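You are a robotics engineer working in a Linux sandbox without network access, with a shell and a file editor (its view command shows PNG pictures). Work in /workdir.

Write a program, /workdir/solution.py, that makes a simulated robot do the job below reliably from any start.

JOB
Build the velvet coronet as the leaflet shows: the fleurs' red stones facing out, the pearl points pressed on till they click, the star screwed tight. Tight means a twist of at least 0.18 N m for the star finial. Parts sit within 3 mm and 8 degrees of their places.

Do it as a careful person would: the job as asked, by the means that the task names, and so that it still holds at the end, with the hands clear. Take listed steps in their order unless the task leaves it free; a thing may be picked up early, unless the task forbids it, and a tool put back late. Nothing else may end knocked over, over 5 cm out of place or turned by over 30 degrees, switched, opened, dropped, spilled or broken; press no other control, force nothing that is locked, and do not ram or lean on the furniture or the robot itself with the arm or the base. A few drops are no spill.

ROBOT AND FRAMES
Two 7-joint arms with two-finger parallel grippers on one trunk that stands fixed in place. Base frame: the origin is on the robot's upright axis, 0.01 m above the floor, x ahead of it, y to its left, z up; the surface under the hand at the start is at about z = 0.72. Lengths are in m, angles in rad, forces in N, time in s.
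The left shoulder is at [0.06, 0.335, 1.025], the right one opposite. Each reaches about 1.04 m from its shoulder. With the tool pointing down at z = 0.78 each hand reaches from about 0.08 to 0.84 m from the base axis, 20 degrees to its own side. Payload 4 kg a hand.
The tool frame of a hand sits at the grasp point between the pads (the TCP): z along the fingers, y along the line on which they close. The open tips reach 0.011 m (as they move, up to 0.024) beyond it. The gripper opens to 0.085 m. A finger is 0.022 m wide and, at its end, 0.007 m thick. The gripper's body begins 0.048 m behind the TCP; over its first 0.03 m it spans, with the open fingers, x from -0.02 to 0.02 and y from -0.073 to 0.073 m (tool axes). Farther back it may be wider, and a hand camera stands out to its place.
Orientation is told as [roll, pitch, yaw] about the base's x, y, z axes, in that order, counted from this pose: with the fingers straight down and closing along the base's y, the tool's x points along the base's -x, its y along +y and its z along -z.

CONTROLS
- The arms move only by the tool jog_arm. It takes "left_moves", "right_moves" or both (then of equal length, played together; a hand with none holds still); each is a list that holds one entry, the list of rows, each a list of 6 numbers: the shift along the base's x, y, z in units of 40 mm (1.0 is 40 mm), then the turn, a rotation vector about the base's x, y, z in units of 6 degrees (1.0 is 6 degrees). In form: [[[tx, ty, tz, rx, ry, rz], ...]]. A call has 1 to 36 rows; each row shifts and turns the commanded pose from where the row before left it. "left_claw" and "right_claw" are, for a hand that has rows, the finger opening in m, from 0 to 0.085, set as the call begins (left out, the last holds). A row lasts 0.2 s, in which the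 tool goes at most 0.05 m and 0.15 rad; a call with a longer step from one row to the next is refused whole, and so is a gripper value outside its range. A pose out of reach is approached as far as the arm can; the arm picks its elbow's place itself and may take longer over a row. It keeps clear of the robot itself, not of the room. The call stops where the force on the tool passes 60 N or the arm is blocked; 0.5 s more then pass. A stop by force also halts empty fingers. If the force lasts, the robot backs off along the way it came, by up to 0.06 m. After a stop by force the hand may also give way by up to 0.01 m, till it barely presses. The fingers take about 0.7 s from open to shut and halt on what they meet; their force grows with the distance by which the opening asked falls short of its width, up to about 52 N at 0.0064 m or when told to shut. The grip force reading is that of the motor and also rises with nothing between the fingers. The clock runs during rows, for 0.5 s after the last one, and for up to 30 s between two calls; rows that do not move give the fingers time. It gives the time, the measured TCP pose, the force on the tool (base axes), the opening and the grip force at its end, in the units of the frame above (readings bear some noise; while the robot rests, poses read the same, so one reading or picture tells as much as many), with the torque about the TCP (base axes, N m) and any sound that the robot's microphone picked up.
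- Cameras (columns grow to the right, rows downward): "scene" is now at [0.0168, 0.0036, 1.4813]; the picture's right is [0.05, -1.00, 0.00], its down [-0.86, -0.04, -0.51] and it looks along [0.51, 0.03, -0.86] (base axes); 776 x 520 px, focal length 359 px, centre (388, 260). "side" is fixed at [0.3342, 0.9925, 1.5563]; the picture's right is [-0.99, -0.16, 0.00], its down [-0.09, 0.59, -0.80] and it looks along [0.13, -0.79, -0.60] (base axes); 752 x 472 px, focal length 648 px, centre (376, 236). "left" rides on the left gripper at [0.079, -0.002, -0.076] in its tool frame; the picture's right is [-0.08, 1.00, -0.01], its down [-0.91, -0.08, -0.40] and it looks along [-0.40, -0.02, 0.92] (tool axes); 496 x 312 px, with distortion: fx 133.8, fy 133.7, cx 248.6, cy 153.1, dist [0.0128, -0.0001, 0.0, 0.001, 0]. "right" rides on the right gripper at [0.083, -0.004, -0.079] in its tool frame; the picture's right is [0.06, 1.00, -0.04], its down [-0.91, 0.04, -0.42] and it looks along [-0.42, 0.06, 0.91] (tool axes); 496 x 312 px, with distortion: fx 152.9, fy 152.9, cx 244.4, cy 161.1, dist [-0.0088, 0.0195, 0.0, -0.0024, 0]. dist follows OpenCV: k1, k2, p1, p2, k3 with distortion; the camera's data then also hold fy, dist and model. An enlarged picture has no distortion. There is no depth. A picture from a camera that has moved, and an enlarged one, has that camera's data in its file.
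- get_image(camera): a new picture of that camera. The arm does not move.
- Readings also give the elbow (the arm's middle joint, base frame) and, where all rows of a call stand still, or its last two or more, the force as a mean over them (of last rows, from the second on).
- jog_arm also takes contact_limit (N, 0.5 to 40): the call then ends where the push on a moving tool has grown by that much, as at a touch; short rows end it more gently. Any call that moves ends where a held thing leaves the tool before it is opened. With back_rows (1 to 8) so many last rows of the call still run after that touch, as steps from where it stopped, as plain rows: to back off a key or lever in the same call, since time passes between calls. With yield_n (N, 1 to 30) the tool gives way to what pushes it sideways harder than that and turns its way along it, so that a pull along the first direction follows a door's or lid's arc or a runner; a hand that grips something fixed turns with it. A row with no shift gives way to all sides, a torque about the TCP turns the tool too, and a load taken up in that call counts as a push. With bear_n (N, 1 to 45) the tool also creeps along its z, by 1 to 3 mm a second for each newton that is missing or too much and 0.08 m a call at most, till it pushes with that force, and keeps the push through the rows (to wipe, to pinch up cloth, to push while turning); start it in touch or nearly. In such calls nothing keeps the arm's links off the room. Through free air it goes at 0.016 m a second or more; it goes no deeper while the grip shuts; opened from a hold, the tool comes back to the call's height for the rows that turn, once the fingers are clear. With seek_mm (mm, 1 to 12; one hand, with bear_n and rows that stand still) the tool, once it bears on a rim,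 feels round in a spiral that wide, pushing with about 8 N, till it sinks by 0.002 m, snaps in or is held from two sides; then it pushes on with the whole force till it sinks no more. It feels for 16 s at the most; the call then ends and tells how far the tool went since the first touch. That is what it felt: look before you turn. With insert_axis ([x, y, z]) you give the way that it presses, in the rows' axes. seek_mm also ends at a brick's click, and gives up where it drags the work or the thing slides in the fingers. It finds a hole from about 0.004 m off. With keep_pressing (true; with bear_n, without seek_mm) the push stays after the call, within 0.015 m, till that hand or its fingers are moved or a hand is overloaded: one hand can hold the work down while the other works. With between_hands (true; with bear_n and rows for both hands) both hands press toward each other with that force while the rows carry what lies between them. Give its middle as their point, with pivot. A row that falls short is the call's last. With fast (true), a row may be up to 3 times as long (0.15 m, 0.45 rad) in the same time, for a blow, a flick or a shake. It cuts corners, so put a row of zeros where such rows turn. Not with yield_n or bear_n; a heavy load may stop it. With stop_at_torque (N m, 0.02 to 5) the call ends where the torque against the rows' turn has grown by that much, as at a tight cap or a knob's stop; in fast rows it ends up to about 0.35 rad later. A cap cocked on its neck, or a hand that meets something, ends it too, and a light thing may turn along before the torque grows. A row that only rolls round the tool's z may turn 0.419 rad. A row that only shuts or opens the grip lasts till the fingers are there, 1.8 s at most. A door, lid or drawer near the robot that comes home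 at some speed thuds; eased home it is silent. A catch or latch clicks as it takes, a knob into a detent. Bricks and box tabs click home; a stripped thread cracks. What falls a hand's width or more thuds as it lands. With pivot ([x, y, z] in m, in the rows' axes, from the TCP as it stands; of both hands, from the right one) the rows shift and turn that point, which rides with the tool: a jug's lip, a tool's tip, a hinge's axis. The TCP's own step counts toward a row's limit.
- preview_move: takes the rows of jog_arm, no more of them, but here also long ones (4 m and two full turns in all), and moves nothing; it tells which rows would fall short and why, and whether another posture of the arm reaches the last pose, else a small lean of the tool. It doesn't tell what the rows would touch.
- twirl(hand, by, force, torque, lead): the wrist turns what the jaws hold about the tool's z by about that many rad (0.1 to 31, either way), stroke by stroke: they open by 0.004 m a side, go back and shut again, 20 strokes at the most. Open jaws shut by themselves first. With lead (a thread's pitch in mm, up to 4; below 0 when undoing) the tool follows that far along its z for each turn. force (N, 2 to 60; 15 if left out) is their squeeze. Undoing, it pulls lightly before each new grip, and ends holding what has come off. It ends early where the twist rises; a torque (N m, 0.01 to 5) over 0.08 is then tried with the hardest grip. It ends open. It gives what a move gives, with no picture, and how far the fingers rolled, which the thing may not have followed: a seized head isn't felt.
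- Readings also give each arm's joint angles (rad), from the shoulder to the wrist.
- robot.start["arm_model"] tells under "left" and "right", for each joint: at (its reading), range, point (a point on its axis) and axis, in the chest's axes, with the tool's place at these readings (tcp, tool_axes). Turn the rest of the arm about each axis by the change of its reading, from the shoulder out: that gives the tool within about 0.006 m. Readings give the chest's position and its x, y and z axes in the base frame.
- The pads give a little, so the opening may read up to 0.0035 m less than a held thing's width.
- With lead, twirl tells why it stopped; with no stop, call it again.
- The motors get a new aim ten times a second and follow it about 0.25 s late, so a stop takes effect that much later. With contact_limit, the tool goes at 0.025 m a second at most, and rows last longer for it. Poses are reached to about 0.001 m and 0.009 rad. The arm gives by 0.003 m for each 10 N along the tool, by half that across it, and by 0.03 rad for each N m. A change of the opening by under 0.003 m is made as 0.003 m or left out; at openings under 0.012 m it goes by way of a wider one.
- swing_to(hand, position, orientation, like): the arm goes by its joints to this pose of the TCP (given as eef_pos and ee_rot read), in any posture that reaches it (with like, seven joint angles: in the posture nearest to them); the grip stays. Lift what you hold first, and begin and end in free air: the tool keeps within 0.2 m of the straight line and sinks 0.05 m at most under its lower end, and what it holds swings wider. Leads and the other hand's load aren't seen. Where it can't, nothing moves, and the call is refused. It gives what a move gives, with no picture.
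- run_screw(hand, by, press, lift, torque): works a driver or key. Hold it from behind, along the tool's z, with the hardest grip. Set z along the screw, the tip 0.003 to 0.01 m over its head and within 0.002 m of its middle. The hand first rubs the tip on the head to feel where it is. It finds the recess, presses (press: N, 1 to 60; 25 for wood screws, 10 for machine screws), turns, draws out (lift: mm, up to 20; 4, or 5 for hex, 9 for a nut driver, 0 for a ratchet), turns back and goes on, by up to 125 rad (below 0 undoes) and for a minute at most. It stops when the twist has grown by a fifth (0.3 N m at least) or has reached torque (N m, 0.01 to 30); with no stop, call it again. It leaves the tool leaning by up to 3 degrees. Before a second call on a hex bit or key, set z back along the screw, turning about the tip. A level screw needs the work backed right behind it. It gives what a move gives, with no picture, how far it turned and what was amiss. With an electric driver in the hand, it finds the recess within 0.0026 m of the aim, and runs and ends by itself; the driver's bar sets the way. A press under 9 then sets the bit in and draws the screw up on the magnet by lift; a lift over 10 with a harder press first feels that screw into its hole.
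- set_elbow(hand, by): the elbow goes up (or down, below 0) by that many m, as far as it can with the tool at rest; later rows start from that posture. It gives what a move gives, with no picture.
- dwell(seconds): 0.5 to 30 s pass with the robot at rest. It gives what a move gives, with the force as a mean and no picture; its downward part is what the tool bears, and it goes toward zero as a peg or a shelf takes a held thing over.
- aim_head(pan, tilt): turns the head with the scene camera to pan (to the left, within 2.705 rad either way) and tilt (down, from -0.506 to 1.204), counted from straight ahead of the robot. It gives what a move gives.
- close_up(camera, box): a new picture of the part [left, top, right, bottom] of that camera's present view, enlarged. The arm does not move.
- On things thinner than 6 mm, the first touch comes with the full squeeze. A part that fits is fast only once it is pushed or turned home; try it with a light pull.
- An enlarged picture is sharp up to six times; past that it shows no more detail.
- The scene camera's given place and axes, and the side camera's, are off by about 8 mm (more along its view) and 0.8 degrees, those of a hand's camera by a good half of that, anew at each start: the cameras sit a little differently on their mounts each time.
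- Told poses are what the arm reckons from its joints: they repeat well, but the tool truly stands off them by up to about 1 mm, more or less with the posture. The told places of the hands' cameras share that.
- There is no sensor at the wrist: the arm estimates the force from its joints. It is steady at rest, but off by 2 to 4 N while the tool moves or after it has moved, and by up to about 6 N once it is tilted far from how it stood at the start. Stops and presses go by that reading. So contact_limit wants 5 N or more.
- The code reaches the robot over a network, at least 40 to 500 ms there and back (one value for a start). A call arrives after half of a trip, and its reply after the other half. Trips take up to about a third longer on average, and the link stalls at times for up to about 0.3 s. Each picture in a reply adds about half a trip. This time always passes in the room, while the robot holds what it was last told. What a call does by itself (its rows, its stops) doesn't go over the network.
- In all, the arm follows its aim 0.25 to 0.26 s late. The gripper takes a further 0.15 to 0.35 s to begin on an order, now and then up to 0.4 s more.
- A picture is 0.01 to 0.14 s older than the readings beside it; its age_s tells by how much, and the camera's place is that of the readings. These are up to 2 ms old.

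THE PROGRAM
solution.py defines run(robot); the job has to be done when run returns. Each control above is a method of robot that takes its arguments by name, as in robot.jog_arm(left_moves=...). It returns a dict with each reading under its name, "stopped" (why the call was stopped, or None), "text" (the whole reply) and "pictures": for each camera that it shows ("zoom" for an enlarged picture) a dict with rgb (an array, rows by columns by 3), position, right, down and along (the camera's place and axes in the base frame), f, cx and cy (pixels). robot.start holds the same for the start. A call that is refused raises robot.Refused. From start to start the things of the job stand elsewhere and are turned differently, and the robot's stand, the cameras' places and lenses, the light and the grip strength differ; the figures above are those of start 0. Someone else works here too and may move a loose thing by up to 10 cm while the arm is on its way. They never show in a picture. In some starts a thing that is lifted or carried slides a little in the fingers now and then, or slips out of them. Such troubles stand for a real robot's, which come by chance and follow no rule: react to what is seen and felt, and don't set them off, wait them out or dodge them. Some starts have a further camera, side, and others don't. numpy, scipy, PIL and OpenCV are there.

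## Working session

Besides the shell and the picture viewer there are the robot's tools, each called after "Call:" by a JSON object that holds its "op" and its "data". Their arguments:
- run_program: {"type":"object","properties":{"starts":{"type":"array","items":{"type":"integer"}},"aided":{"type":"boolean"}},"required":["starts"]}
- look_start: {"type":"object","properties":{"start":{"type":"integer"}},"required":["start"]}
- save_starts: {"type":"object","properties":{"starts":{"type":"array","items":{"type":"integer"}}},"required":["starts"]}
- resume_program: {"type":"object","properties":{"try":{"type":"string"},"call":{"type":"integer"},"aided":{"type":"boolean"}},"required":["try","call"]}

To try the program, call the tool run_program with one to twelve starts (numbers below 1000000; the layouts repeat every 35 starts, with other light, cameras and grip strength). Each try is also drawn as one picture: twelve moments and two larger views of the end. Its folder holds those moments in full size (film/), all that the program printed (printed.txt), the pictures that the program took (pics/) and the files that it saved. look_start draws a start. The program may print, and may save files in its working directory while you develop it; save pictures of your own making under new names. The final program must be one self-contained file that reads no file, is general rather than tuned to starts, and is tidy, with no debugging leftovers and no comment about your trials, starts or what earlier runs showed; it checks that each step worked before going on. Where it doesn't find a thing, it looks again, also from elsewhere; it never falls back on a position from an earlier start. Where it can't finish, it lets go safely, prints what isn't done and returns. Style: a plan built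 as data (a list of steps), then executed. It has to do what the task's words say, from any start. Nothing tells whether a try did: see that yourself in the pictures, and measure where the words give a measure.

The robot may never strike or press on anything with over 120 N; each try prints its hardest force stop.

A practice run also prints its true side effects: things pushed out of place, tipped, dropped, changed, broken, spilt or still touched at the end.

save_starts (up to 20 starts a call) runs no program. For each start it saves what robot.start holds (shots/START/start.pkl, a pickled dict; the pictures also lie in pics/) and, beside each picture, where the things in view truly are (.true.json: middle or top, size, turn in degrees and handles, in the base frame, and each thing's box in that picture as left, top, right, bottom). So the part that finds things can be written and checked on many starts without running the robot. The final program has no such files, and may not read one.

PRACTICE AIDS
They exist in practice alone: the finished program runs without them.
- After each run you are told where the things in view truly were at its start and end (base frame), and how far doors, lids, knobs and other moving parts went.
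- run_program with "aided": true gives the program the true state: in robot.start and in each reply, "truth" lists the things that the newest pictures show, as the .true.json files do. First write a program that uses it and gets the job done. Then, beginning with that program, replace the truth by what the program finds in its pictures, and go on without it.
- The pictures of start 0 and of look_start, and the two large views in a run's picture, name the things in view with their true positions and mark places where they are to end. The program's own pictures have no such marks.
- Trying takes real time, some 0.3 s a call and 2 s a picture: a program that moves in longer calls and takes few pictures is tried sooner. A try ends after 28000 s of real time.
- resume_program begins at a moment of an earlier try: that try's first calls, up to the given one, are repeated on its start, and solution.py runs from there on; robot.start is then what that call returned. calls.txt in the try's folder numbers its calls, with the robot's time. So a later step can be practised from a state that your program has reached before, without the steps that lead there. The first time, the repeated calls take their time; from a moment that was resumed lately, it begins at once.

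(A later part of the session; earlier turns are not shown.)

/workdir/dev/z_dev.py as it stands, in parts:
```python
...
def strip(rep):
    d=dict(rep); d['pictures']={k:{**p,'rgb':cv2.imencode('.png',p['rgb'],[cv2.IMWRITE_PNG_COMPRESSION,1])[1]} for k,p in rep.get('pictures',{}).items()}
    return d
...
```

```bash
cd /workdir; grep -H 'band has moved' runs/*/trace.txt | cut -c1-50; python3 - <<'E'
import glob,re
for f in sorted(glob.glob('runs/*/trace.txt')):
    for l in open(f):
        m=re.search(r'aim .*band \(([-\d.]+) ([-\d.]+) ([-\d.]+)',l)
        if m and max(abs(float(x)) for x in m.groups())>2.5: print(f,l[:110].strip())
        m=re.search(r'aim \(([^)]*)\)',l)
        if m and (lambda v:max(v[:3])>2.5 or max(v[3:])>5)([abs(float(x)) for x in m.group(1).split()]): print(' slid',f[5:16],l[:130].strip())
E
grep -h -B2 'slipped' runs/020*/trace.txt | cut -c1-100
```

```text
runs/020_start7/trace.txt:[51] TROUBLE the band ha
runs/021_start0/trace.txt:[51] TROUBLE the band ha
runs/021_start3/trace.txt:[51] TROUBLE the band ha
 slid 013_start0/ [51]  aim (1.6 -0.5 -4.9 2.3 40.6 -0.4) band (-0.0 0.1 0.0) e(0.8 0.8 0.6) t0/0 off (-0.3 0.3 0.8)
 slid 013_start8/ [51]  aim (2.7 -0.4 -4.2 -0.2 -2.4 2.1) band (0.1 0.0 -0.0) e(-0.6 0.0 0.8) t0/0 off (0.1 -0.2 0.2)
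 slid 013_start8/ [69]  aim (-3.1 0.7 1.0 5.4 -7.7 -4.7) band (-0.0 0.2 0.1) e(0.2 0.1 0.8) t0/0 off (0.0 -0.6 0.2)
 slid 013_start8/ [73]  aim (1.0 -3.5 -0.8 4.0 4.7 0.4) band (0.0 0.0 0.0) e(0.2 0.1 0.8) t0/0 off (0.2 -0.4 0.3)
 slid 013_start8/ [81]  aim (-2.2 -0.1 0.6 3.2 -6.7 -0.2) band (-0.0 -0.0 -0.0) e(0.2 0.1 0.9) t0/0 off (0.0 -0.3 0.2)
 slid 013_start8/ [85]  aim (0.6 1.3 1.5 -2.0 -10.0 -4.2) band (-0.0 -0.0 0.0) e(0.2 0.1 0.9) t0/0 off (0.2 -0.3 0.1)
 slid 013_start8/ [89]  aim (1.4 0.8 -2.2 -8.0 14.9 0.3) band (-0.0 0.0 0.0) e(0.2 0.2 0.9) t0/0 off (-0.1 -0.1 -0.0)
 slid 013_start8/ [93]  aim (-3.2 -0.0 2.6 2.0 -7.8 0.1) band (0.1 -0.0 -0.0) e(0.3 0.1 0.8) t0/0 off (0.3 -0.3 0.1)
 slid 013_start8/ [97]  aim (1.3 -0.6 0.1 -4.9 11.4 2.2) band (-0.0 -0.0 -0.0) e(0.2 0.1 0.8) t0/0 off (0.1 -0.2 0.0)
 slid 013_start8/ [164]  aim (0.9 -0.4 -2.6 0.1 -2.3 -1.7) band (0.0 -0.0 0.0) e(-0.6 0.0 0.8) t0/0 off (-0.2 0.4 -0.1)
 slid 013_start8/ [185]  aim (4.7 1.9 -1.4 -3.9 6.2 -3.1) band (0.0 -0.0 0.0) e(-0.6 -0.1 0.8) t0/0 off (0.0 0.3 0.0)
 slid 013_start8/ [189]  aim (-4.9 -0.4 2.3 -5.2 -4.0 -0.3) band (-0.0 0.0 0.0) e(-0.6 -0.1 0.9) t0/0 off (-0.0 0.4 0.0)
 slid 013_start8/ [193]  aim (3.7 2.4 -1.6 -6.7 6.9 -2.8) band (0.0 -0.0 -0.0) e(-0.6 -0.1 0.8) t0/0 off (-0.1 0.3 0.2)
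runs/015_start0/trace.txt [687]  aim (-1.0 0.9 -5.3 1.3 -0.5 -2.7) band (-0.4 -0.2 2.6) e(0.1 1.2 -25.8) t0/0 part e(1.3 1.2 0.5) t2/0
 slid 015_start0/ [687]  aim (-1.0 0.9 -5.3 1.3 -0.5 -2.7) band (-0.4 -0.2 2.6) e(0.1 1.2 -25.8) t0/0 part e(1.3 1.2 0.5) t2/0
runs/015_start0/trace.txt [723]  aim (-1.8 0.4 0.1 0.4 9.7 -0.3) band (2.5 -3.7 -0.2) e(1.7 -1.5 -21.8) t0/2 part e(1.2 -2.9 -0.3) t10/2
 slid 015_start0/ [723]  aim (-1.8 0.4 0.1 0.4 9.7 -0.3) band (2.5 -3.7 -0.2) e(1.7 -1.5 -21.8) t0/2 part e(1.2 -2.9 -0.3) t10/2
runs/015_start0/trace.txt [730]  aim (-2.2 -0.2 3.9 0.0 -1.9 0.2) band (-3.0 -28.2 9.3) e(-1.3 -14.7 -23.8) t0/11 part e(-0.3 -5.2 -3.3)
 slid 015_start0/ [730]  aim (-2.2 -0.2 3.9 0.0 -1.9 0.2) band (-3.0 -28.2 9.3) e(-1.3 -14.7 -23.8) t0/11 part e(-0.3 -5.2 -3.3) t2/11
 slid 015_start1/ [238]  aim (0.3 1.0 -0.7 -8.8 0.3 -0.0) band (0.8 1.1 -0.4) e(0.2 1.0 1.8) t0/0 part e(0.3 0.0 -0.5) t9/10
runs/015_start1/trace.txt [270]  aim (-1.3 -2.2 -0.6 4.3 12.4 -0.5) band (-5.4 -2.0 3.4) e(-0.4 0.5 1.8) t0/0 part e(3.7 -1.2 -5.9) t13/
 slid 015_start1/ [270]  aim (-1.3 -2.2 -0.6 4.3 12.4 -0.5) band (-5.4 -2.0 3.4) e(-0.4 0.5 1.8) t0/0 part e(3.7 -1.2 -5.9) t13/14
 slid 015_start1/ [277]  aim (1.3 0.7 -3.2 3.4 0.9 -1.0) band (0.2 0.3 0.0) e(-0.2 0.8 1.8) t0/0 part e(2.9 0.3 -2.0) t4/5
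 slid 015_start1/ [306]  aim (2.4 -0.0 -2.8 0.7 -2.6 -0.3) band (-0.9 -0.7 0.7) e(-0.1 0.1 1.8) t0/0 part e(-0.1 0.3 -0.4) t3/3
runs/015_start1/trace.txt [790]  aim (-0.0 -0.1 -0.5 0.0 -0.4 0.1) band (1.7 -2.3 -7.7) e(1.6 -0.3 -23.1) t0/1 part e(-0.7 1.2 -0.9) t0/
runs/015_start1/trace.txt [797]  aim (0.5 0.1 2.9 0.1 0.4 -1.2) band (1.4 -3.3 -7.3) e(2.1 -0.6 -23.0) t0/1 part e(-0.1 0.3 -4.1) t1/1
 slid 015_start1/ [797]  aim (0.5 0.1 2.9 0.1 0.4 -1.2) band (1.4 -3.3 -7.3) e(2.1 -0.6 -23.0) t0/1 part e(-0.1 0.3 -4.1) t1/1
 slid 015_start1/ [811]  aim (0.9 -0.7 -2.6 -0.0 -2.4 0.4) band (-0.2 -0.1 -0.8) e(0.9 0.3 -25.0) t0/1 part e(-0.1 -0.8 -0.7) t3/1
runs/015_start1/trace.txt [840]  aim (-3.0 0.5 0.7 0.3 4.6 0.3) band (-0.5 -0.2 -8.1) e(1.4 0.1 -22.0) t0/1 part e(-0.4 3.3 -2.2) t5/1
 slid 015_start1/ [840]  aim (-3.0 0.5 0.7 0.3 4.6 0.3) band (-0.5 -0.2 -8.1) e(1.4 0.1 -22.0) t0/1 part e(-0.4 3.3 -2.2) t5/1
runs/015_start1/trace.txt [847]  aim (-0.1 0.1 1.9 -0.2 -1.7 0.8) band (-2.1 6.4 -6.5) e(-0.8 4.4 -22.9) t0/3 part e(0.4 3.6 -4.2) t2/3
runs/015_start1/trace.txt [854]  aim (1.1 -0.0 1.7 0.0 0.0 -1.1) band (-0.9 0.4 -3.7) e(0.4 1.9 -25.9) t0/1 part e(-0.2 1.4 -5.4) t0/1
runs/015_start1/trace.txt [883]  aim (0.1 -0.6 -1.4 -0.8 -2.1 -0.1) band (2.7 -0.5 -6.7) e(2.0 -0.7 -26.9) t0/1 part e(-0.5 -1.8 -3.5) t
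 slid 015_start9/ [94]  aim (0.7 0.2 4.6 0.1 -0.7 0.3) band (0.4 -0.7 0.7) e(-0.1 0.5 1.4) t0/0 part e(0.6 0.8 0.3) t1/1
 slid 020_start17 [440]  aim (-3.5 -0.3 4.0 0.5 -4.3 0.1) band (0.2 -0.1 0.1) e(0.8 -0.1 1.7) t0/0 part e(0.8 -0.5 1.8) t4/5
 slid 020_start17 [498]  aim (0.0 0.3 1.1 0.1 -7.4 -0.0) band (-0.2 -0.1 -0.0) e(0.8 0.0 1.7) t0/0 part e(0.4 -0.2 0.4) t7/7
 slid 020_start6/ [100]  aim (-2.1 0.4 3.1 1.6 -1.7 0.0) band (-0.4 -0.4 0.0) e(0.2 -1.1 1.4) t0/0 part e(-0.3 -0.8 -0.6) t2/2
 slid 020_start6/ [419]  aim (-2.3 0.0 5.8 -0.2 -1.0 -0.2) band (0.2 0.1 0.0) e(-0.2 -0.8 1.3) t0/0 part e(0.1 -0.3 1.2) t1/0
 slid 020_start8/ [479]  aim (0.5 0.2 2.9 0.1 -2.7 0.4) band (0.2 -0.1 -0.1) e(-0.6 0.3 0.9) t0/0 part e(-0.3 -0.6 0.8) t3/3
 slid 020_start9/ [536]  aim (-0.3 0.1 2.8 2.1 -3.3 -0.2) band (0.3 0.0 -0.3) e(0.5 0.5 1.4) t0/0 part e(-0.6 0.0 -0.4) t4/1
[120]  gripped 4.80 (0.0 -0.1 0.0 -0.3 -0.1 -0.1)
[121]   ! jog_arm the held thing left the tool 
[121] TROUBLE the part has slipped out of the fingers
--
[140]  gripped 4.80 (0.0 -0.1 -0.1 0.2 0.1 0.2)
[141]   ! jog_arm the held thing left the tool 
[141] TROUBLE the part has slipped out of the fingers
--
[469]  gripped 30.70 (-0.6 -0.5 0.5 0.1 -0.3 -0.0)
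[470]   ! jog_arm the held thing left the tool 
[470] TROUBLE the part has slipped out of the fingers
```

```bash
cd /workdir && wc -l src/* && cat build.sh && cat src/k_work.py
```

```text
   102 src/a_geom.py
   399 src/b_vision.py
   166 src/c_models.py
   230 src/d_rig.py
   177 src/e_parts.py
   121 src/f_bench.py
   160 src/g_motion.py
   175 src/h_setup.py
   176 src/i_sight.py
   182 src/j_plan.py
   327 src/k_work.py
  2215 total
#!/bin/bash
cd /workdir
if [ "$1" = final ]; then cat src/[a-y]_*.py > solution.py; else cat src/[a-y]_*.py $1 dev/z_trace.py dev/z_dev.py > solution.py; fi
python3 -c "import solution" && wc -l solution.py


# ---------------------------------------------------------------- handling the parts

HOVER = 0.015
THREAD, PITCH = 4.1, 0.8


@dataclass(frozen=True)
class Step:
    """A part, its seat on the band (angle in degrees, the rest in mm), and what makes it fast there.

    level is the height of the seated part's foot, entry that at which it meets the band.
    """
    name: str
    angle: float
    radius: float
    level: float
    entry: float
    yaw: float = 0
    fasten: str = "leave"

    def __str__(self):
        return f"the {self.name}" + (f" at {self.angle} degrees" if self.radius else "")


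class Fitter:
    """Carries out the steps."""

    def __init__(self, rig, bench):
        self.rig, self.bench = rig, bench
        self.sight, self.mover = Sight(rig, bench), Mover(rig, bench)
        self.seated = {}

    def seat(self, step):
        mm, half = self.bench.mm, self.bench.kinds[step.name].half
        return (self.bench.band.pose @ turn(z=step.angle * DEG) @ shift(step.radius * mm, 0, step.level * mm + half)
                @ turn(z=step.yaw * DEG))

    def drop(self, step):
        return (step.entry - step.level) * self.bench.mm

    def planner(self, step, part):
        return Planner(self.rig, self.bench, part, self.seat(step), self.drop(step) + HOVER)

    def holder(self):
        """The arm that holds a part, if any. A part that has left the fingers is lost from sight."""
        for arm in self.rig.arms.values():
            if arm.load and arm.opening < 1.5 * MM:
                arm.load.put(None)
                arm.load = None
        return next((arm for arm in self.rig.arms.values() if arm.load), None)

    def check_hold(self, arm):
        if self.holder() is not arm:
            raise Trouble("the part has slipped out of the fingers")

    def look_round(self):
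        for arm in self.rig.arms.values():
            self.mover.park(arm)
        view = self.rig.cameras["scene"].look(survey_points(self.bench.board.pose), (3, 2))
        self.sight.follow_band(view)
        self.sight.survey(view)

    def close_views(self, arm, point, radius):
        """Two views of what is round a point, from different sides."""
        self.mover.park(arm.other)
        spots = next(filter(None, (self.mover.lookouts(arm, point, 0.12 + radius + more) for more in (0, 0.04, 0.1))), [])
        if not spots:
            raise Trouble(f"the {arm.hand} hand cannot get a view there")
        rays = unit(np.array([apply(spot, arm.camera.mount[:3, 3]) for spot in spots]) - point)
        costs = strain(arm.hand, np.array(spots))
        rolls = Posture(arm.hand, np.array(spots)).roll
        one = np.argmin(costs + 0.2 * abs(rolls - arm.roll))
        two = np.argmin(costs + 0.2 * abs(rolls - rolls[one]) - 5 * np.minimum(length(rays - rays[one]), 0.8))
        views = []
        for index in (one, two):
            self.mover.travel(arm, spots[index])
            around = point + ball(radius, 0, "space", 8).points
            views.append(self.sight.learn_grounds(arm.camera.look(around)))
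        return views

    def choose(self, step):
        """The loose part that is easiest to take for a step, and an arm that can look at it."""
        if self.bench.missing(self.bench.kinds[step.name]):
            self.look_round()
        offers = [(self.planner(step, part).picking(part.kind.standard(part.pose)), part)
                  for part in self.bench.loose(step.name) if part.known]
        if not offers:
            raise Trouble(f"no {step.name} is to be seen")
        reach, part = min(offers, key=lambda offer: offer[0].cost)
        return part, reach.arm or self.rig.arms["left" if part.position[1] > 0 else "right"]

    def examine(self, part, arm):
        """Looks closely at a part and at those round it."""
        views = self.close_views(arm, part.position, part.kind.radius + 0.035)
        neighbours = [other for other in self.bench.loose() if other.known and other is not part
                      and length(other.position - part.position) < 0.05]
        for thing in (part, *neighbours):
            self.sight.inspect(thing, views)
        if not part.known:
            raise Trouble(f"the {part.kind.name} is not where it seemed to be")
        return views

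    @staticmethod
    def withdraw(arm, opening):
        arm.set_fingers(opening)
        arm.slide(arm.aim @ shift(z=-BACK_OFF))

    def close_in(self, reach):
        """Takes the open hand from just behind a grip to it, and shuts it."""
        arm, width = reach.arm, reach.grip.width
        arm.feel(reach.tool, step=4.5 * MM)
        if close(arm.pose, reach.tool, 2.5 * MM, 3 * DEG):
            arm.set_fingers(0)
            if max(width - 5 * MM, 1.5 * MM) < arm.opening < width + 3 * MM:
                return
        self.withdraw(arm, reach.opening)
        raise Trouble("the fingers have not got hold of the part")

    def pick(self, step):
        part, looker = self.choose(step)
        views = self.examine(part, looker)
        part.put(part.kind.standard(part.pose))
        reach = self.planner(step, part).picking(part.pose)
        if not reach:
            raise Trouble(f"there is no room to grip the {step.name}")
        arm = reach.arm
        self.mover.park(arm.other)
        self.mover.travel(arm, reach.tool @ shift(z=-BACK_OFF), reach.opening)
        self.sight.confirm(part, [*views, self.sight.learn_grounds(arm.camera.look(part.surroundings(8 * MM)))])
        self.close_in(replace(reach, frame=part.pose))
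        arm.take(part, reach.grip)
        arm.slide(shift(z=0.03) @ arm.aim, 8 * MM)
        self.check_hold(arm)

    def hand_over(self, reach):
        taker, giver = reach.arm, reach.arm.other
        part = giver.load
        self.mover.park(taker)
        self.mover.travel(giver, reach.frame @ inverse(part.local))
        self.mover.travel(taker, reach.tool @ shift(z=-BACK_OFF), reach.opening)
        self.check_hold(giver)
        self.sight.confirm(part, [arm.camera.look(part.surroundings(8 * MM)) for arm in (giver, taker)])
        part.put(part.pose, giver)
        self.close_in(replace(reach, frame=part.pose))
        taker.take(part, reach.grip)
        giver.load = None
        self.withdraw(giver, giver.grip.width + 0.016)
        self.mover.park(giver)
        self.check_hold(taker)

    def lay_down(self, arm, planner):
        part, grip = arm.load, replace(arm.grip, frame=inverse(arm.load.local))
        reach = planner.laying(arm, grip, part.kind.steady)
        if reach.cost > 40:
            reach = planner.laying(arm, grip, [part.kind.resting(part.pose)])
        if not reach:
            raise Trouble(f"there is no room to set the {part.kind.name} down")
        self.mover.park(arm.other)
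        self.mover.travel(arm, shift(z=0.02) @ reach.tool)
        self.check_hold(arm)
        arm.feel(shift(z=-1.3 * MM) @ reach.tool)
        part.put(part.pose)
        arm.load = None
        self.withdraw(arm, reach.opening)

    def bring(self, step):
        """Gets a part over its seat, in a grip that can put it there."""
        for _ in range(12):
            arm = self.holder()
            if not arm:
                self.pick(step)
                continue
            planner, grip = self.planner(step, arm.load), replace(arm.grip, frame=inverse(arm.load.local))
            if reach := planner.seating(arm, grip):
                self.mover.park(arm.other)
                self.mover.travel(arm, shift(z=self.drop(step) + HOVER) @ reach.tool)
                self.check_hold(arm)
                self.mover.watch(arm)
                self.sight.take_aim(arm)
                seat = arm.load.kind.nearest(self.seat(step), arm.load.pose)
                aimed = replace(reach, grip=replace(grip, frame=inverse(arm.load.local)), frame=seat)
                if close(reach.tool, aimed.tool, 4 * MM, 5 * DEG):
                    return aimed
            elif reach := planner.handing(arm, grip):
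                self.hand_over(reach)
            else:
                self.lay_down(arm, planner)
        raise Trouble(f"the {step.name} cannot be brought over its place")

    def insert(self, step, reach):
        """Lowers the load till it bears on its seat. Where it catches on the way, it is tried a little aside."""
        arm, height = reach.arm, self.drop(step) + 3 * MM
        for aside in (0, *(1.6 * MM * np.exp(2j * np.pi * np.arange(6) / 6))):
            goal = shift(aside.real, aside.imag) @ reach.tool
            arm.slide(shift(z=height) @ goal, 6 * MM)
            touched = arm.feel(shift(z=-11 * MM) @ goal, 8)
            self.check_hold(arm)
            if touched and abs(arm.pose - goal)[2, 3] < 3 * MM:
                return
            arm.slide(shift(z=height) @ goal, 6 * MM)
        arm.slide(shift(z=HOVER) @ arm.aim)
        raise Trouble(f"{step} has not gone in")

    def release(self, arm, frame, opening):
        """Leaves the load on the band."""
        arm.ease()
        arm.load.put(frame, self.bench.band)
        arm.load = None
        self.withdraw(arm, opening)

    def has_clicked(self):
        return self.rig.has_heard("snap")

    def press(self, reach):
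        """Presses the load down till it has clicked: in the fingers, and if that won't do, under their tips."""
        arm, part = reach.arm, reach.arm.load
        arm.bear(48, self.has_clicked)
        self.release(arm, reach.frame, reach.opening)
        for _ in range(3):
            if self.has_clicked():
                return
            top = pose(apply(part.pose, (0, 0, part.kind.half)), reach.tool[:3, :3]) @ shift(z=-tip(0))
            arm.set_fingers(0)
            arm.slide(shift(z=8 * MM) @ top)
            arm.feel(shift(z=-8 * MM) @ top, 6, 2 * MM)
            arm.bear(52, self.has_clicked)
            arm.ease()
            arm.slide(top @ shift(z=-0.025))
        raise Trouble("the pearl point has not clicked")

    def twist(self, arm, angle, **options):
        """Turns the tool clockwise about the post while it keeps pressing, and tells whether something stopped it."""
        post, count = pose(self.bench.band.position), int(angle / 0.14) + 1
        lean = difference(arm.pose, arm.aim)
        return arm.follow([moved(post @ turn(z=-angle * (i + 1) / count) @ inverse(post) @ arm.pose, lean)
                           for i in range(count)], pressing=True, **options)

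    def regrip(self, arm, height):
        """Lets go of the load on the post and takes it again from straight above, with room to turn on."""
        part = arm.load
        frame = shift(*self.bench.band.position[:2], height) @ turn(z=heading(part.pose))
        grip = min((grip for grip in part.kind.grips if grip.use == "fit"), key=lambda grip: grip.frame[2, 2])
        self.release(arm, frame, 0.02)
        rooms = [arm.room(Posture(arm.hand, frame @ twin @ grip.frame).roll) for twin in part.kind.twins]
        frame = frame @ part.kind.twins[np.argmax([room * (room < 2 * MOST_ROLL) for room in rooms])]
        self.mover.travel(arm, frame @ grip.frame @ shift(z=-BACK_OFF))
        self.close_in(Reach(arm, grip, frame, 0.02))
        arm.take(part, grip)

    def tighten(self, arm):
        """Turns on in small steps till the load is tight and in line with the band, and tells whether it is tight."""
        arm.bear(32)
        for _ in range(12):
            self.twist(arm, 10 * DEG)
            if arm.reading("ft_torque")[2] > 0.9:
                break
        return arm.reading("ft_torque")[2] > 0.35

    def screw(self, reach):
        """Screws the load down stroke by stroke, bearing on it so that the band stays put, till it is tight."""
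        arm, turned = reach.arm, 0
        while turned < 10 * 2 * np.pi:
            angle = np.clip(arm.room(arm.roll) - 0.3, 0.1, np.pi if turned else 1.5)
            arm.bear(20 if turned else 10)
            stopped = self.twist(arm, angle, stop_at_torque=0.25)
            turned += angle
            height = reach.frame[2, 3] - min(THREAD, PITCH * turned / (2 * np.pi)) * self.bench.mm
            self.regrip(arm, height)
            if stopped and self.tighten(arm):
                return self.release(arm, arm.load.pose, 0.02)
            arm.ease()
        self.release(arm, arm.load.pose, 0.02)
        raise Trouble("the star does not get tight")

    def leave(self, reach):
        self.release(reach.arm, reach.frame, reach.opening)

    def mount(self, step):
        if step not in self.seated:
            reach = self.bring(step)
            self.rig.sounds.clear()
            self.insert(step, reach)
            self.seated[step] = reach.arm.load
            getattr(self, step.fasten)(reach)
        part = self.seated[step]
        self.sight.sees_in_place(part, [arm.camera.look(part.surroundings(8 * MM)) for arm in self.rig.arms.values()])


# ---------------------------------------------------------------- the plan

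PLAN = [
    *(Step("fleur", angle, RIM, level=25.3, entry=40.4, yaw=-90) for angle in (0, 90, 180, 270)),
    *(Step("pearl point", angle, RIM, level=42.3, entry=49.8, fasten="press") for angle in (45, 135, 225, 315)),
    Step("dome", 0, 0, level=19.2, entry=148.1),
    Step("silver arch", 0, 0, level=19.2, entry=78),
    Step("gold arch", 90, 0, level=19.2, entry=78),
    Step("collar", 0, 0, level=104.3, entry=148.1),
    Step("orb", 0, 0, level=113.9, entry=148.1),
    Step("star", 0, 0, level=144.4, entry=148.1, fasten="screw"),
]


def persist(action, tries):
    """Does something again till it works."""
    for _ in range(tries - 1):
        try:
            return action()
        except Trouble:
            continue
    return action()


def run(robot):
    rig = Rig(robot)
    bench, overview = persist(lambda: take_bearings(rig, [step.name for step in PLAN]), 4)
    fitter = Fitter(rig, bench)
    fitter.sight.survey(overview)
    for step in PLAN:
        try:
            persist(lambda: fitter.mount(step), 6)
        except Trouble as trouble:
            print(f"Not done: {step} ({trouble})")
            break
    for arm in rig.arms.values():
        fitter.mover.park(arm)
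```

```bash
cd /workdir && cat src/i_sight.py
```

```text
# ---------------------------------------------------------------- finding the parts

CONVINCING = 0.17
FROM_AFAR = (3 * MM, 3 * MM, MM, 0.03, 0.03, 0.25)
FROM_NEAR = (3 * MM, 3 * MM, 3 * MM, 0.15, 0.15, 0.25)
IN_FINGERS = (3 * MM, 0.5 * MM, 3 * MM, 0.02, 0.2, 0.02)
IN_PLACE = (MM, MM, MM, 0.03, 0.03, 0.03)


class Sight:
    """Keeps the bench's knowledge in step with what the cameras show."""

    def __init__(self, rig, bench):
        self.rig, self.bench = rig, bench
        self.mirages = []

    def screened(self, view, thing=None):
        """The view with all other known things as blinds."""
        view = copy.copy(view)
        view.blinds = view.blinds + placed(self.bench.board.pose, self.bench.stands.model)
        view.blinds += [solid for other in self.bench.known(thing) for solid in other.solids()]
        return view

    def learn_grounds(self, view):
        bench = self.bench
        pixels = np.array(list(itertools.product(*(np.linspace(4, side - 5, 40) for side in view.size))))
        spots = view.on_level(pixels, bench.board.position[2])
        spots = spots[bench.on_table(spots) & self.screened(view).shows(spots)]
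        view.learn_grounds(spots[~bench.on_felt(spots, 6 * MM)], spots[bench.on_felt(spots)],
                           apply(bench.board.pose, bench.board_cloud))
        return view

    def chart(self, view, frame, low, high, cell, sought=None):
        chart = Chart(view, frame, low, high, cell)
        for thing in self.bench.known(sought):
            chart.cover(thing.kind.model, thing.pose)
        return chart

    def settled(self, kind, frame, view):
        """The pose moved along the line of sight till the part rests on what is under it."""
        ray = frame[:3, 3] - view.pose[:3, 3]
        for _ in range(2):
            corners = apply(frame, kind.corners)
            frame = pose(ray / ray[2] * (self.bench.level(corners) - corners[:, 2]).max()) @ frame
        return frame

    @staticmethod
    def judged(kind, views, guess, doubt, axes=np.eye(4)):
        """How convincingly the views show a part near a guessed pose, and its pose."""
        frame, result = fit_pose(kind.model, views, guess, doubt, doubt[0], 4, axes)
        matches = [match for view in views for match in paintwork(kind.model, view, frame)]
        return result.score * np.mean(matches or 0) * ramp(max(result.shares), 0, 0.4), frame

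    def ranked(self, kind, views, guesses, doubt, count=2, axes=np.eye(4)):
        """The merits and poses that fits from these guesses lead to; the best few are jolted and fitted again."""
        found = sorted((self.judged(kind, views, guess, doubt, axes) for guess in guesses), key=first, reverse=True)
        jolts = [along(axes, side * six) for six in np.diag(doubt) for side in (-1, 1)
                 if six[:3].sum() > 2 * MM or six[3:].sum() > 0.1]
        for index in range(min(count, len(found))):
            merit = 0
            while found[index][0] > merit + 0.02:
                merit, frame = found[index]
                found[index] = max([found[index], *(self.judged(kind, views, moved(frame, jolt), doubt, axes)
                                                    for jolt in jolts)], key=first)
        return sorted(found, key=first, reverse=True)

    def guesses(self, kind, chart, spots, reach, rests, count):
        """The likeliest poses round these spots of a chart, only a few in any one place."""
        starts = [shift(*spot) @ rest for spot in spots for rest in rests]
        found = [entry for start in starts
                 for entry in chart.slide(kind.outline(apply(inverse(start), chart.eye)), start, reach, 2)]
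        chosen = []
        for _, frame in sorted(found, key=first, reverse=True):
            rivals = [other for other in chosen if length((other - frame)[:2, 3]) < 0.8 * kind.radius]
            new = len(rivals) < 3 and all(kind.error(other, frame)[1] > 25 * DEG for other in rivals)
            if new and self.bench.on_table(frame[:3, 3]):
                chosen.append(frame)
            if len(chosen) == count:
                break
        return [self.settled(kind, frame, chart.view) for frame in chosen]

    def claim(self, kind, chart, guesses):
        """Gives the best of these poses to the parts of that kind that are still missing."""
        view, missing = self.screened(chart.view), self.bench.missing(kind)
        for merit, frame in self.ranked(kind, [view], guesses, FROM_AFAR, len(missing) + 2):
            doubted = any(other is kind and length(spot - frame[:3, 3]) < 0.02 for other, spot in self.mirages)
            if missing and merit > CONVINCING and not doubted and chart.openness(apply(frame, kind.cloud)) > 0.55:
                missing.pop().put(self.settled(kind, frame, view))
                chart.cover(kind.model, frame)

    def survey(self, view):
        """Finds the loose parts in a view of the whole bench, the large kinds first."""
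        bench = self.bench
        self.learn_grounds(view)
        for part in bench.loose():
            if part.known and self.judged(part.kind, [self.screened(view, part)], part.pose, FROM_AFAR)[0] < CONVINCING:
                part.put(None)
        chart = self.chart(view, bench.board.pose, (-0.56, -0.3), (0.56, 0.38), 0.9 * MM)
        spots = list(itertools.product(np.linspace(-0.36, 0.36, 7), np.linspace(-0.165, 0.195, 4)))
        for kind in bench.kinds.values():
            for rests in (kind.rests, kind.rests + kind.falls):
                if bench.missing(kind):
                    count = 3 * len(bench.missing(kind)) + 9
                    self.claim(kind, chart, self.guesses(kind, chart, spots, 0.062, rests, count) + bench.homes(kind))
            if bench.homes(kind):
                chart.cover(bench.stands.model, bench.board.pose)

    def inspect(self, part, views):
        """Finds a loose part in close views, or forgets its place if it is not there."""
        kind, span = part.kind, 1.8 * part.kind.radius + 0.03
        ground = shift(*part.position[:2], self.bench.level(part.position))
        charts = [self.chart(view, ground, [-span] * 2, [span] * 2, kind.radius / 35, part) for view in views]
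        guesses = [part.pose, part.pose @ turn(z=np.pi)]
        guesses += [guess for chart in charts for guess in self.guesses(kind, chart, [(0, 0)], 0.025,
                                                                        kind.rests + kind.falls, 5)]
        found = [(merit - 3 * length(frame[:3, 3] - part.position), frame)
                 for merit, frame in self.ranked(kind, [self.screened(view, part) for view in views], guesses, FROM_NEAR)
                 if all(length(frame[:3, 3] - other.position) > 9 * MM for other in self.bench.known(part))]
        merit, frame = max(found, key=first, default=(0, None))
        if merit < CONVINCING:
            self.mirages.append((kind, part.position))
        part.put(frame if merit >= CONVINCING else None)

    def confirm(self, part, views):
        """Refines a loose part's pose with one more view, the last, which must still show it there."""
        views = [self.screened(view, part) for view in views]
        frame = self.judged(part.kind, views, part.pose, FROM_NEAR)[1]
        if self.judged(part.kind, views[-1:], frame, np.multiply(IN_PLACE, 0.5))[0] < 0.7 * CONVINCING:
            raise Trouble(f"the {part.kind.name} is no longer where it was")
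        part.put(frame)

    def measure(self, arm, views):
        """Finds how the load sits in the fingers; a view from the side comes last."""
        part, kind = arm.load, arm.load.kind
        views = [self.screened(view, part) for view in views]
        plane = pose(part.position, views[-1].pose[:3, :3]) @ DOWN
        chart = Chart(views[-1], plane, [-2 * kind.radius - 0.02] * 2, [2 * kind.radius + 0.02] * 2, kind.radius / 45)
        starts = [inverse(plane) @ moved(part.pose, along(arm.pose, (0, 0, 0, 0, pitch * DEG, 0)))
                  for pitch in range(-40, 41, 8)]
        found = sorted((chart.slide(kind.outline(apply(inverse(start), chart.eye)), start, 0.015)[0]
                        for start in starts), key=first, reverse=True)
        eye = views[-1].pose[:3, 3]
        guesses = [pose((frame[:3, 3] - eye) * ((part.position - frame[:3, 3]) @ arm.pose[:3, 1])
                        / ((frame[:3, 3] - eye) @ arm.pose[:3, 1])) @ frame for _, frame in found[:3]]
        usual = self.judged(kind, views, part.pose, np.multiply(IN_FINGERS, 0.6), arm.pose)
        slid = self.ranked(kind, views, guesses, IN_FINGERS, 1, arm.pose)[0]
        merit, frame = slid if slid[0] > 1.25 * usual[0] else usual
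        if merit > 0.7 * CONVINCING:
            part.put(frame, arm)

    def follow_band(self, view):
        """Finds the band again, further afield if it is not where it was."""
        band, view = self.bench.band, self.screened(view, self.bench.band)
        frame, result = fit_pose(band.kind.model, [view], band.pose, upright(4 * MM, 1e-5, 0.05), 4 * MM)
        far, score = find_band(band.kind, view, band.pose, 0.11, yaws=np.arange(-15, 16, 5) * DEG)
        if max(score, result.score) < 0.2:
            raise Trouble("the band cannot be made out")
        band.put(far if score > result.score else frame)

    def take_aim(self, arm):
        """Measures the load and the band against each other, with the cameras of both hands."""
        part, band = arm.load, self.bench.band
        cameras = arm.camera, arm.other.camera
        close = [camera.look(part.surroundings(8 * MM)) for camera in cameras]
        wide = [camera.look(apply(band.pose, band.kind.cloud * 1.1)) for camera in cameras]
        self.follow_band(wide[0])
        seen = fit_pose(band.kind.model, [self.screened(wide[1], band)], band.pose, upright(2 * MM, MM, 0.01), 3 * MM)[0]
        close[1].pose = band.pose @ inverse(seen) @ close[1].pose
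        self.measure(arm, close)

    def sees_in_place(self, part, views):
        merit, frame = self.judged(part.kind, [self.screened(view, part) for view in views], part.pose, IN_PLACE)
        distance, angle = part.kind.error(frame, part.pose)
        return merit > 0.7 * CONVINCING and distance < 3 * MM and angle < 8 * DEG
```

```bash
cd /workdir && cat src/j_plan.py
```

```text
# ---------------------------------------------------------------- choosing hands and grips

BACK_OFF = 0.04
DETOUR = {"fit": 0, "pass": 3, "shift": 10}


@dataclass
class Reach:
    """A way for an arm to hold a part that is at the pose frame, and how wide the fingers open there."""
    arm: Arm = None
    grip: Grip = None
    frame: np.ndarray = None
    opening: float = 0
    cost: float = np.inf

    def __bool__(self):
        return bool(self.cost < np.inf)

    @property
    def tool(self):
        return self.frame @ self.grip.frame

    def plus(self, cost):
        return replace(self, cost=self.cost + cost)


def swept_boxes(width, margin):
    """The room that a hand needs to come at something so wide and shut on it."""
    return hand_boxes(width + 2 * margin, width) - [(0, 0, BACK_OFF), (0, 0, 0)]


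def crowding(room):
    return np.interp(room / MM, (-1.5, 0, 1, 3, 7), (14, 5, 2, 0.6, 0), left=np.inf)


def cheapest(bounds, offer, best=Reach()):
    """The cheapest of the reaches that offer gives for the indices of an array of lower bounds on their costs."""
    for index in np.argsort(bounds, axis=None):
        if bounds.flat[index] >= best.cost - 0.3:
            break
        best = min(best, offer(*np.unravel_index(index, bounds.shape)), key=lambda reach: reach.cost)
    return best


def strains(arm, frames, grips):
    """The arm's strain for each of a part's poses and each grip."""
    return strain(arm.hand, np.array(frames)[:, None] @ np.array([grip.frame for grip in grips]))


class Planner:
    """Weighs the ways of getting one part to a seat, which it enters from a height above."""

    def __init__(self, rig, bench, part, seat, height):
        self.arms, self.bench, self.kind = list(rig.arms.values()), bench, part.kind
        self.seats = np.array([seat @ twin for twin in part.kind.twins])
        self.hovers = shift(z=height) @ self.seats
        self.obstacles = bench.obstacles(part)
        self.fitting = [grip for grip in part.kind.grips if grip.use == "fit"]
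        self.costs = {}

    def reach(self, arm, grip, frame, obstacles=None):
        """The reach with the opening that leaves most room; its cost is that of the crowding."""
        tool = frame @ grip.frame
        if self.bench.headroom(hand_boxes(grip.width, grip.width), tool) < -0.3 * MM:
            return Reach()
        points = near(swept_boxes(grip.width, 7 * MM), tool, self.obstacles if obstacles is None else obstacles, 7 * MM)
        offers = []
        for margin in (7 * MM, 4 * MM, 2 * MM):
            boxes = swept_boxes(grip.width, margin)
            room = min(gap(boxes, points, 7 * MM), self.bench.headroom(boxes, tool) + 2 * MM, margin)
            offers.append(Reach(arm, grip, frame, grip.width + 2 * margin, crowding(room)))
            if room > 0.6 * margin:
                break
        return min(offers, key=lambda reach: reach.cost)

    def seat_strains(self, arm, grips):
        return np.maximum(strains(arm, self.seats, grips), strains(arm, self.hovers, grips))

    def seating(self, arm, grip):
        """The best way to seat the part with this grip."""
        bounds = self.seat_strains(arm, [grip])[:, 0] + (0 if grip.use == "fit" else np.inf)
        return cheapest(bounds, lambda twin: self.reach(arm, grip, self.seats[twin]).plus(bounds[twin]))

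    def handing(self, arm, grip):
        """The best way for the other hand to take the part, in the air, from this grip."""
        if grip.use != "pass":
            return Reach()
        spots = apply(self.bench.board.pose, list(itertools.product((-0.2, 0.15, 0.22), (-0.07, 0), (0.09, 0.14))))
        facing = turn(z=-np.arctan2(grip.frame[1, 2], grip.frame[0, 2]))
        frames = np.array([pose(spot) @ turn(z=(yaw - 90 * SIDE[arm.hand]) * DEG) @ turn(y=lean * DEG) @ facing
                           for spot in spots for yaw in range(-45, 46, 15) for lean in (25, 35, 45, 55)])
        boxes, hand = hand_boxes(grip.width + 0.016, grip.width), hand_cloud(int(grip.width / MM))
        own = strains(arm, frames, [grip])[:, 0] + 10 * (frames[:, 2, 3] - spots[0, 2])
        for index in np.flatnonzero(own < np.inf):
            own[index] += crowding(self.bench.clearance(boxes, frames[index] @ grip.frame, self.obstacles) - 0.015)
        later = self.seat_strains(arm.other, self.fitting).min(0)
        meeting = 0.5 * (own[:, None] + strains(arm.other, frames, self.fitting)) - 1
        meeting += [taking.cost for taking in self.fitting]

        def offer(frame, taking):
            obstacles = np.c_[self.obstacles, cloud_of(apply(frames[frame] @ grip.frame, hand))]
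            reach = self.reach(arm.other, self.fitting[taking], frames[frame], obstacles)
            return reach and reach.plus(meeting[frame, taking] + self.onward(arm.other, reach.grip))

        few = meeting <= np.sort(meeting, axis=0)[5]
        return cheapest(np.where(few, meeting + later, np.inf), offer)

    def onward(self, arm, grip):
        """About what it costs to get the part from this grip into its seat."""
        held = inverse(grip.frame)[:3]
        axes = held[:, 2 if self.kind.folds > 1 else slice(1, 3)]
        key = (arm, grip.use, *np.rint(5 * axes).flat, *np.rint(held[:, 3] / (4 * MM)) * (grip.use == "fit"))
        if key not in self.costs:
            self.costs[key] = min(self.seating(arm, grip).cost, DETOUR["pass"] + self.handing(arm, grip).cost)
        return min(self.costs[key], DETOUR["shift"])

    def picking_bounds(self, frames):
        """The cost of picking before crowding, and the least that can follow: by arm, pose and grip."""
        grips = self.kind.grips
        own = np.array([strains(arm, frames, grips) for arm in self.arms]) + [grip.cost for grip in grips]
        seating = np.array([self.seat_strains(arm, grips).min(0, keepdims=True) for arm in self.arms])
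        detours = np.array([DETOUR[grip.use] for grip in grips])
        return own, np.where(detours, detours, np.minimum(seating, DETOUR["shift"]))

    def picking(self, frame):
        """The best way to pick the part up from this pose by one of its holds, counting all that must follow."""
        own, later = self.picking_bounds([frame])

        def offer(*index):
            arm, grip = self.arms[index[0]], self.kind.grips[index[2]]
            reach = self.reach(arm, grip, frame)
            return reach and reach.plus(own[index] + self.onward(arm, grip))

        return cheapest(own + later, offer)

    def fetching(self, frame):
        """The best way to pick the part up, if need be with a grip that only gets it out of a tight spot."""
        best = self.picking(frame)
        if best.cost < DETOUR["shift"] + 1 or self.kind.radius > 0.04:
            return best
        foot = shift(*frame[:2, 3], apply(frame, self.kind.corners)[:, 2].min())
        leans = [shift(aside * MM, 0, height * MM) @ DOWN @ turn(x=roll * DEG) @ turn(y=pitch * DEG)
                 @ shift(x=11 * MM * np.sign(pitch))
                 for aside, height, roll, pitch in itertools.product(
                     range(-15, 16, 3), (1, 3, 7), (0, -12, 12), range(-50, 51, 10))]
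        tips = np.concatenate([foot @ turn(z=yaw * DEG) @ leans for yaw in range(0, 360, 10)])
        bounds = DETOUR["shift"] + np.array([strain(arm.hand, tips @ shift(z=-tip(0.02))) for arm in self.arms])

        def offer(arm, index):
            grip = self.kind.grip("shift", inverse(frame) @ tips[index], 0)
            return self.reach(self.arms[arm], grip, frame).plus(bounds[arm, index] + grip.cost) if grip else Reach()

        return cheapest(bounds + 1, offer, best)

    def free_spots(self):
        """Places on the felt with room round them, the roomiest first."""
        grid = itertools.product(np.arange(-0.27, 0.271, 0.01), np.arange(-0.1, 0.101, 0.01), (0,))
        spots = apply(self.bench.board.pose, list(grid))
        room = cKDTree(self.obstacles[:2].T).query(spots[:, :2])[0]
        chosen = []
        while not chosen or room.max() > self.kind.radius + 6 * MM:
            chosen.append(spots[room.argmax()])
            room[length(spots - chosen[-1]) < 0.05] = 0
        return chosen

    def laying(self, arm, grip, rests):
        """The best way to set the part down from this grip in one of these rests, so that it is easy to take afresh."""
        fingers = hand_boxes(grip.width, grip.width)[:, BOX_CORNERS, range(3)]
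        rests = [shift(z=MM - min(apply(rest @ grip.frame, fingers)[..., 2].min(), 0)) @ rest for rest in rests]
        frames = [pose(spot) @ turn(z=yaw * DEG) @ rest for spot in self.free_spots() for yaw in range(0, 360, 45)
                  for rest in rests]
        drops = np.array([apply(frame, self.kind.corners)[:, 2].min() for frame in frames]) - self.bench.board.position[2]
        own = strains(arm, frames, [grip])[:, 0] + drops / MM
        bounds = own + np.add(*self.picking_bounds(frames)).min((0, 2))

        def offer(index):
            reach = self.reach(arm, grip, frames[index])
            return reach and reach.plus(own[index] + min(self.picking(frames[index]).cost, 30))

        return cheapest(np.minimum(bounds + 2, own + 30), offer)
```

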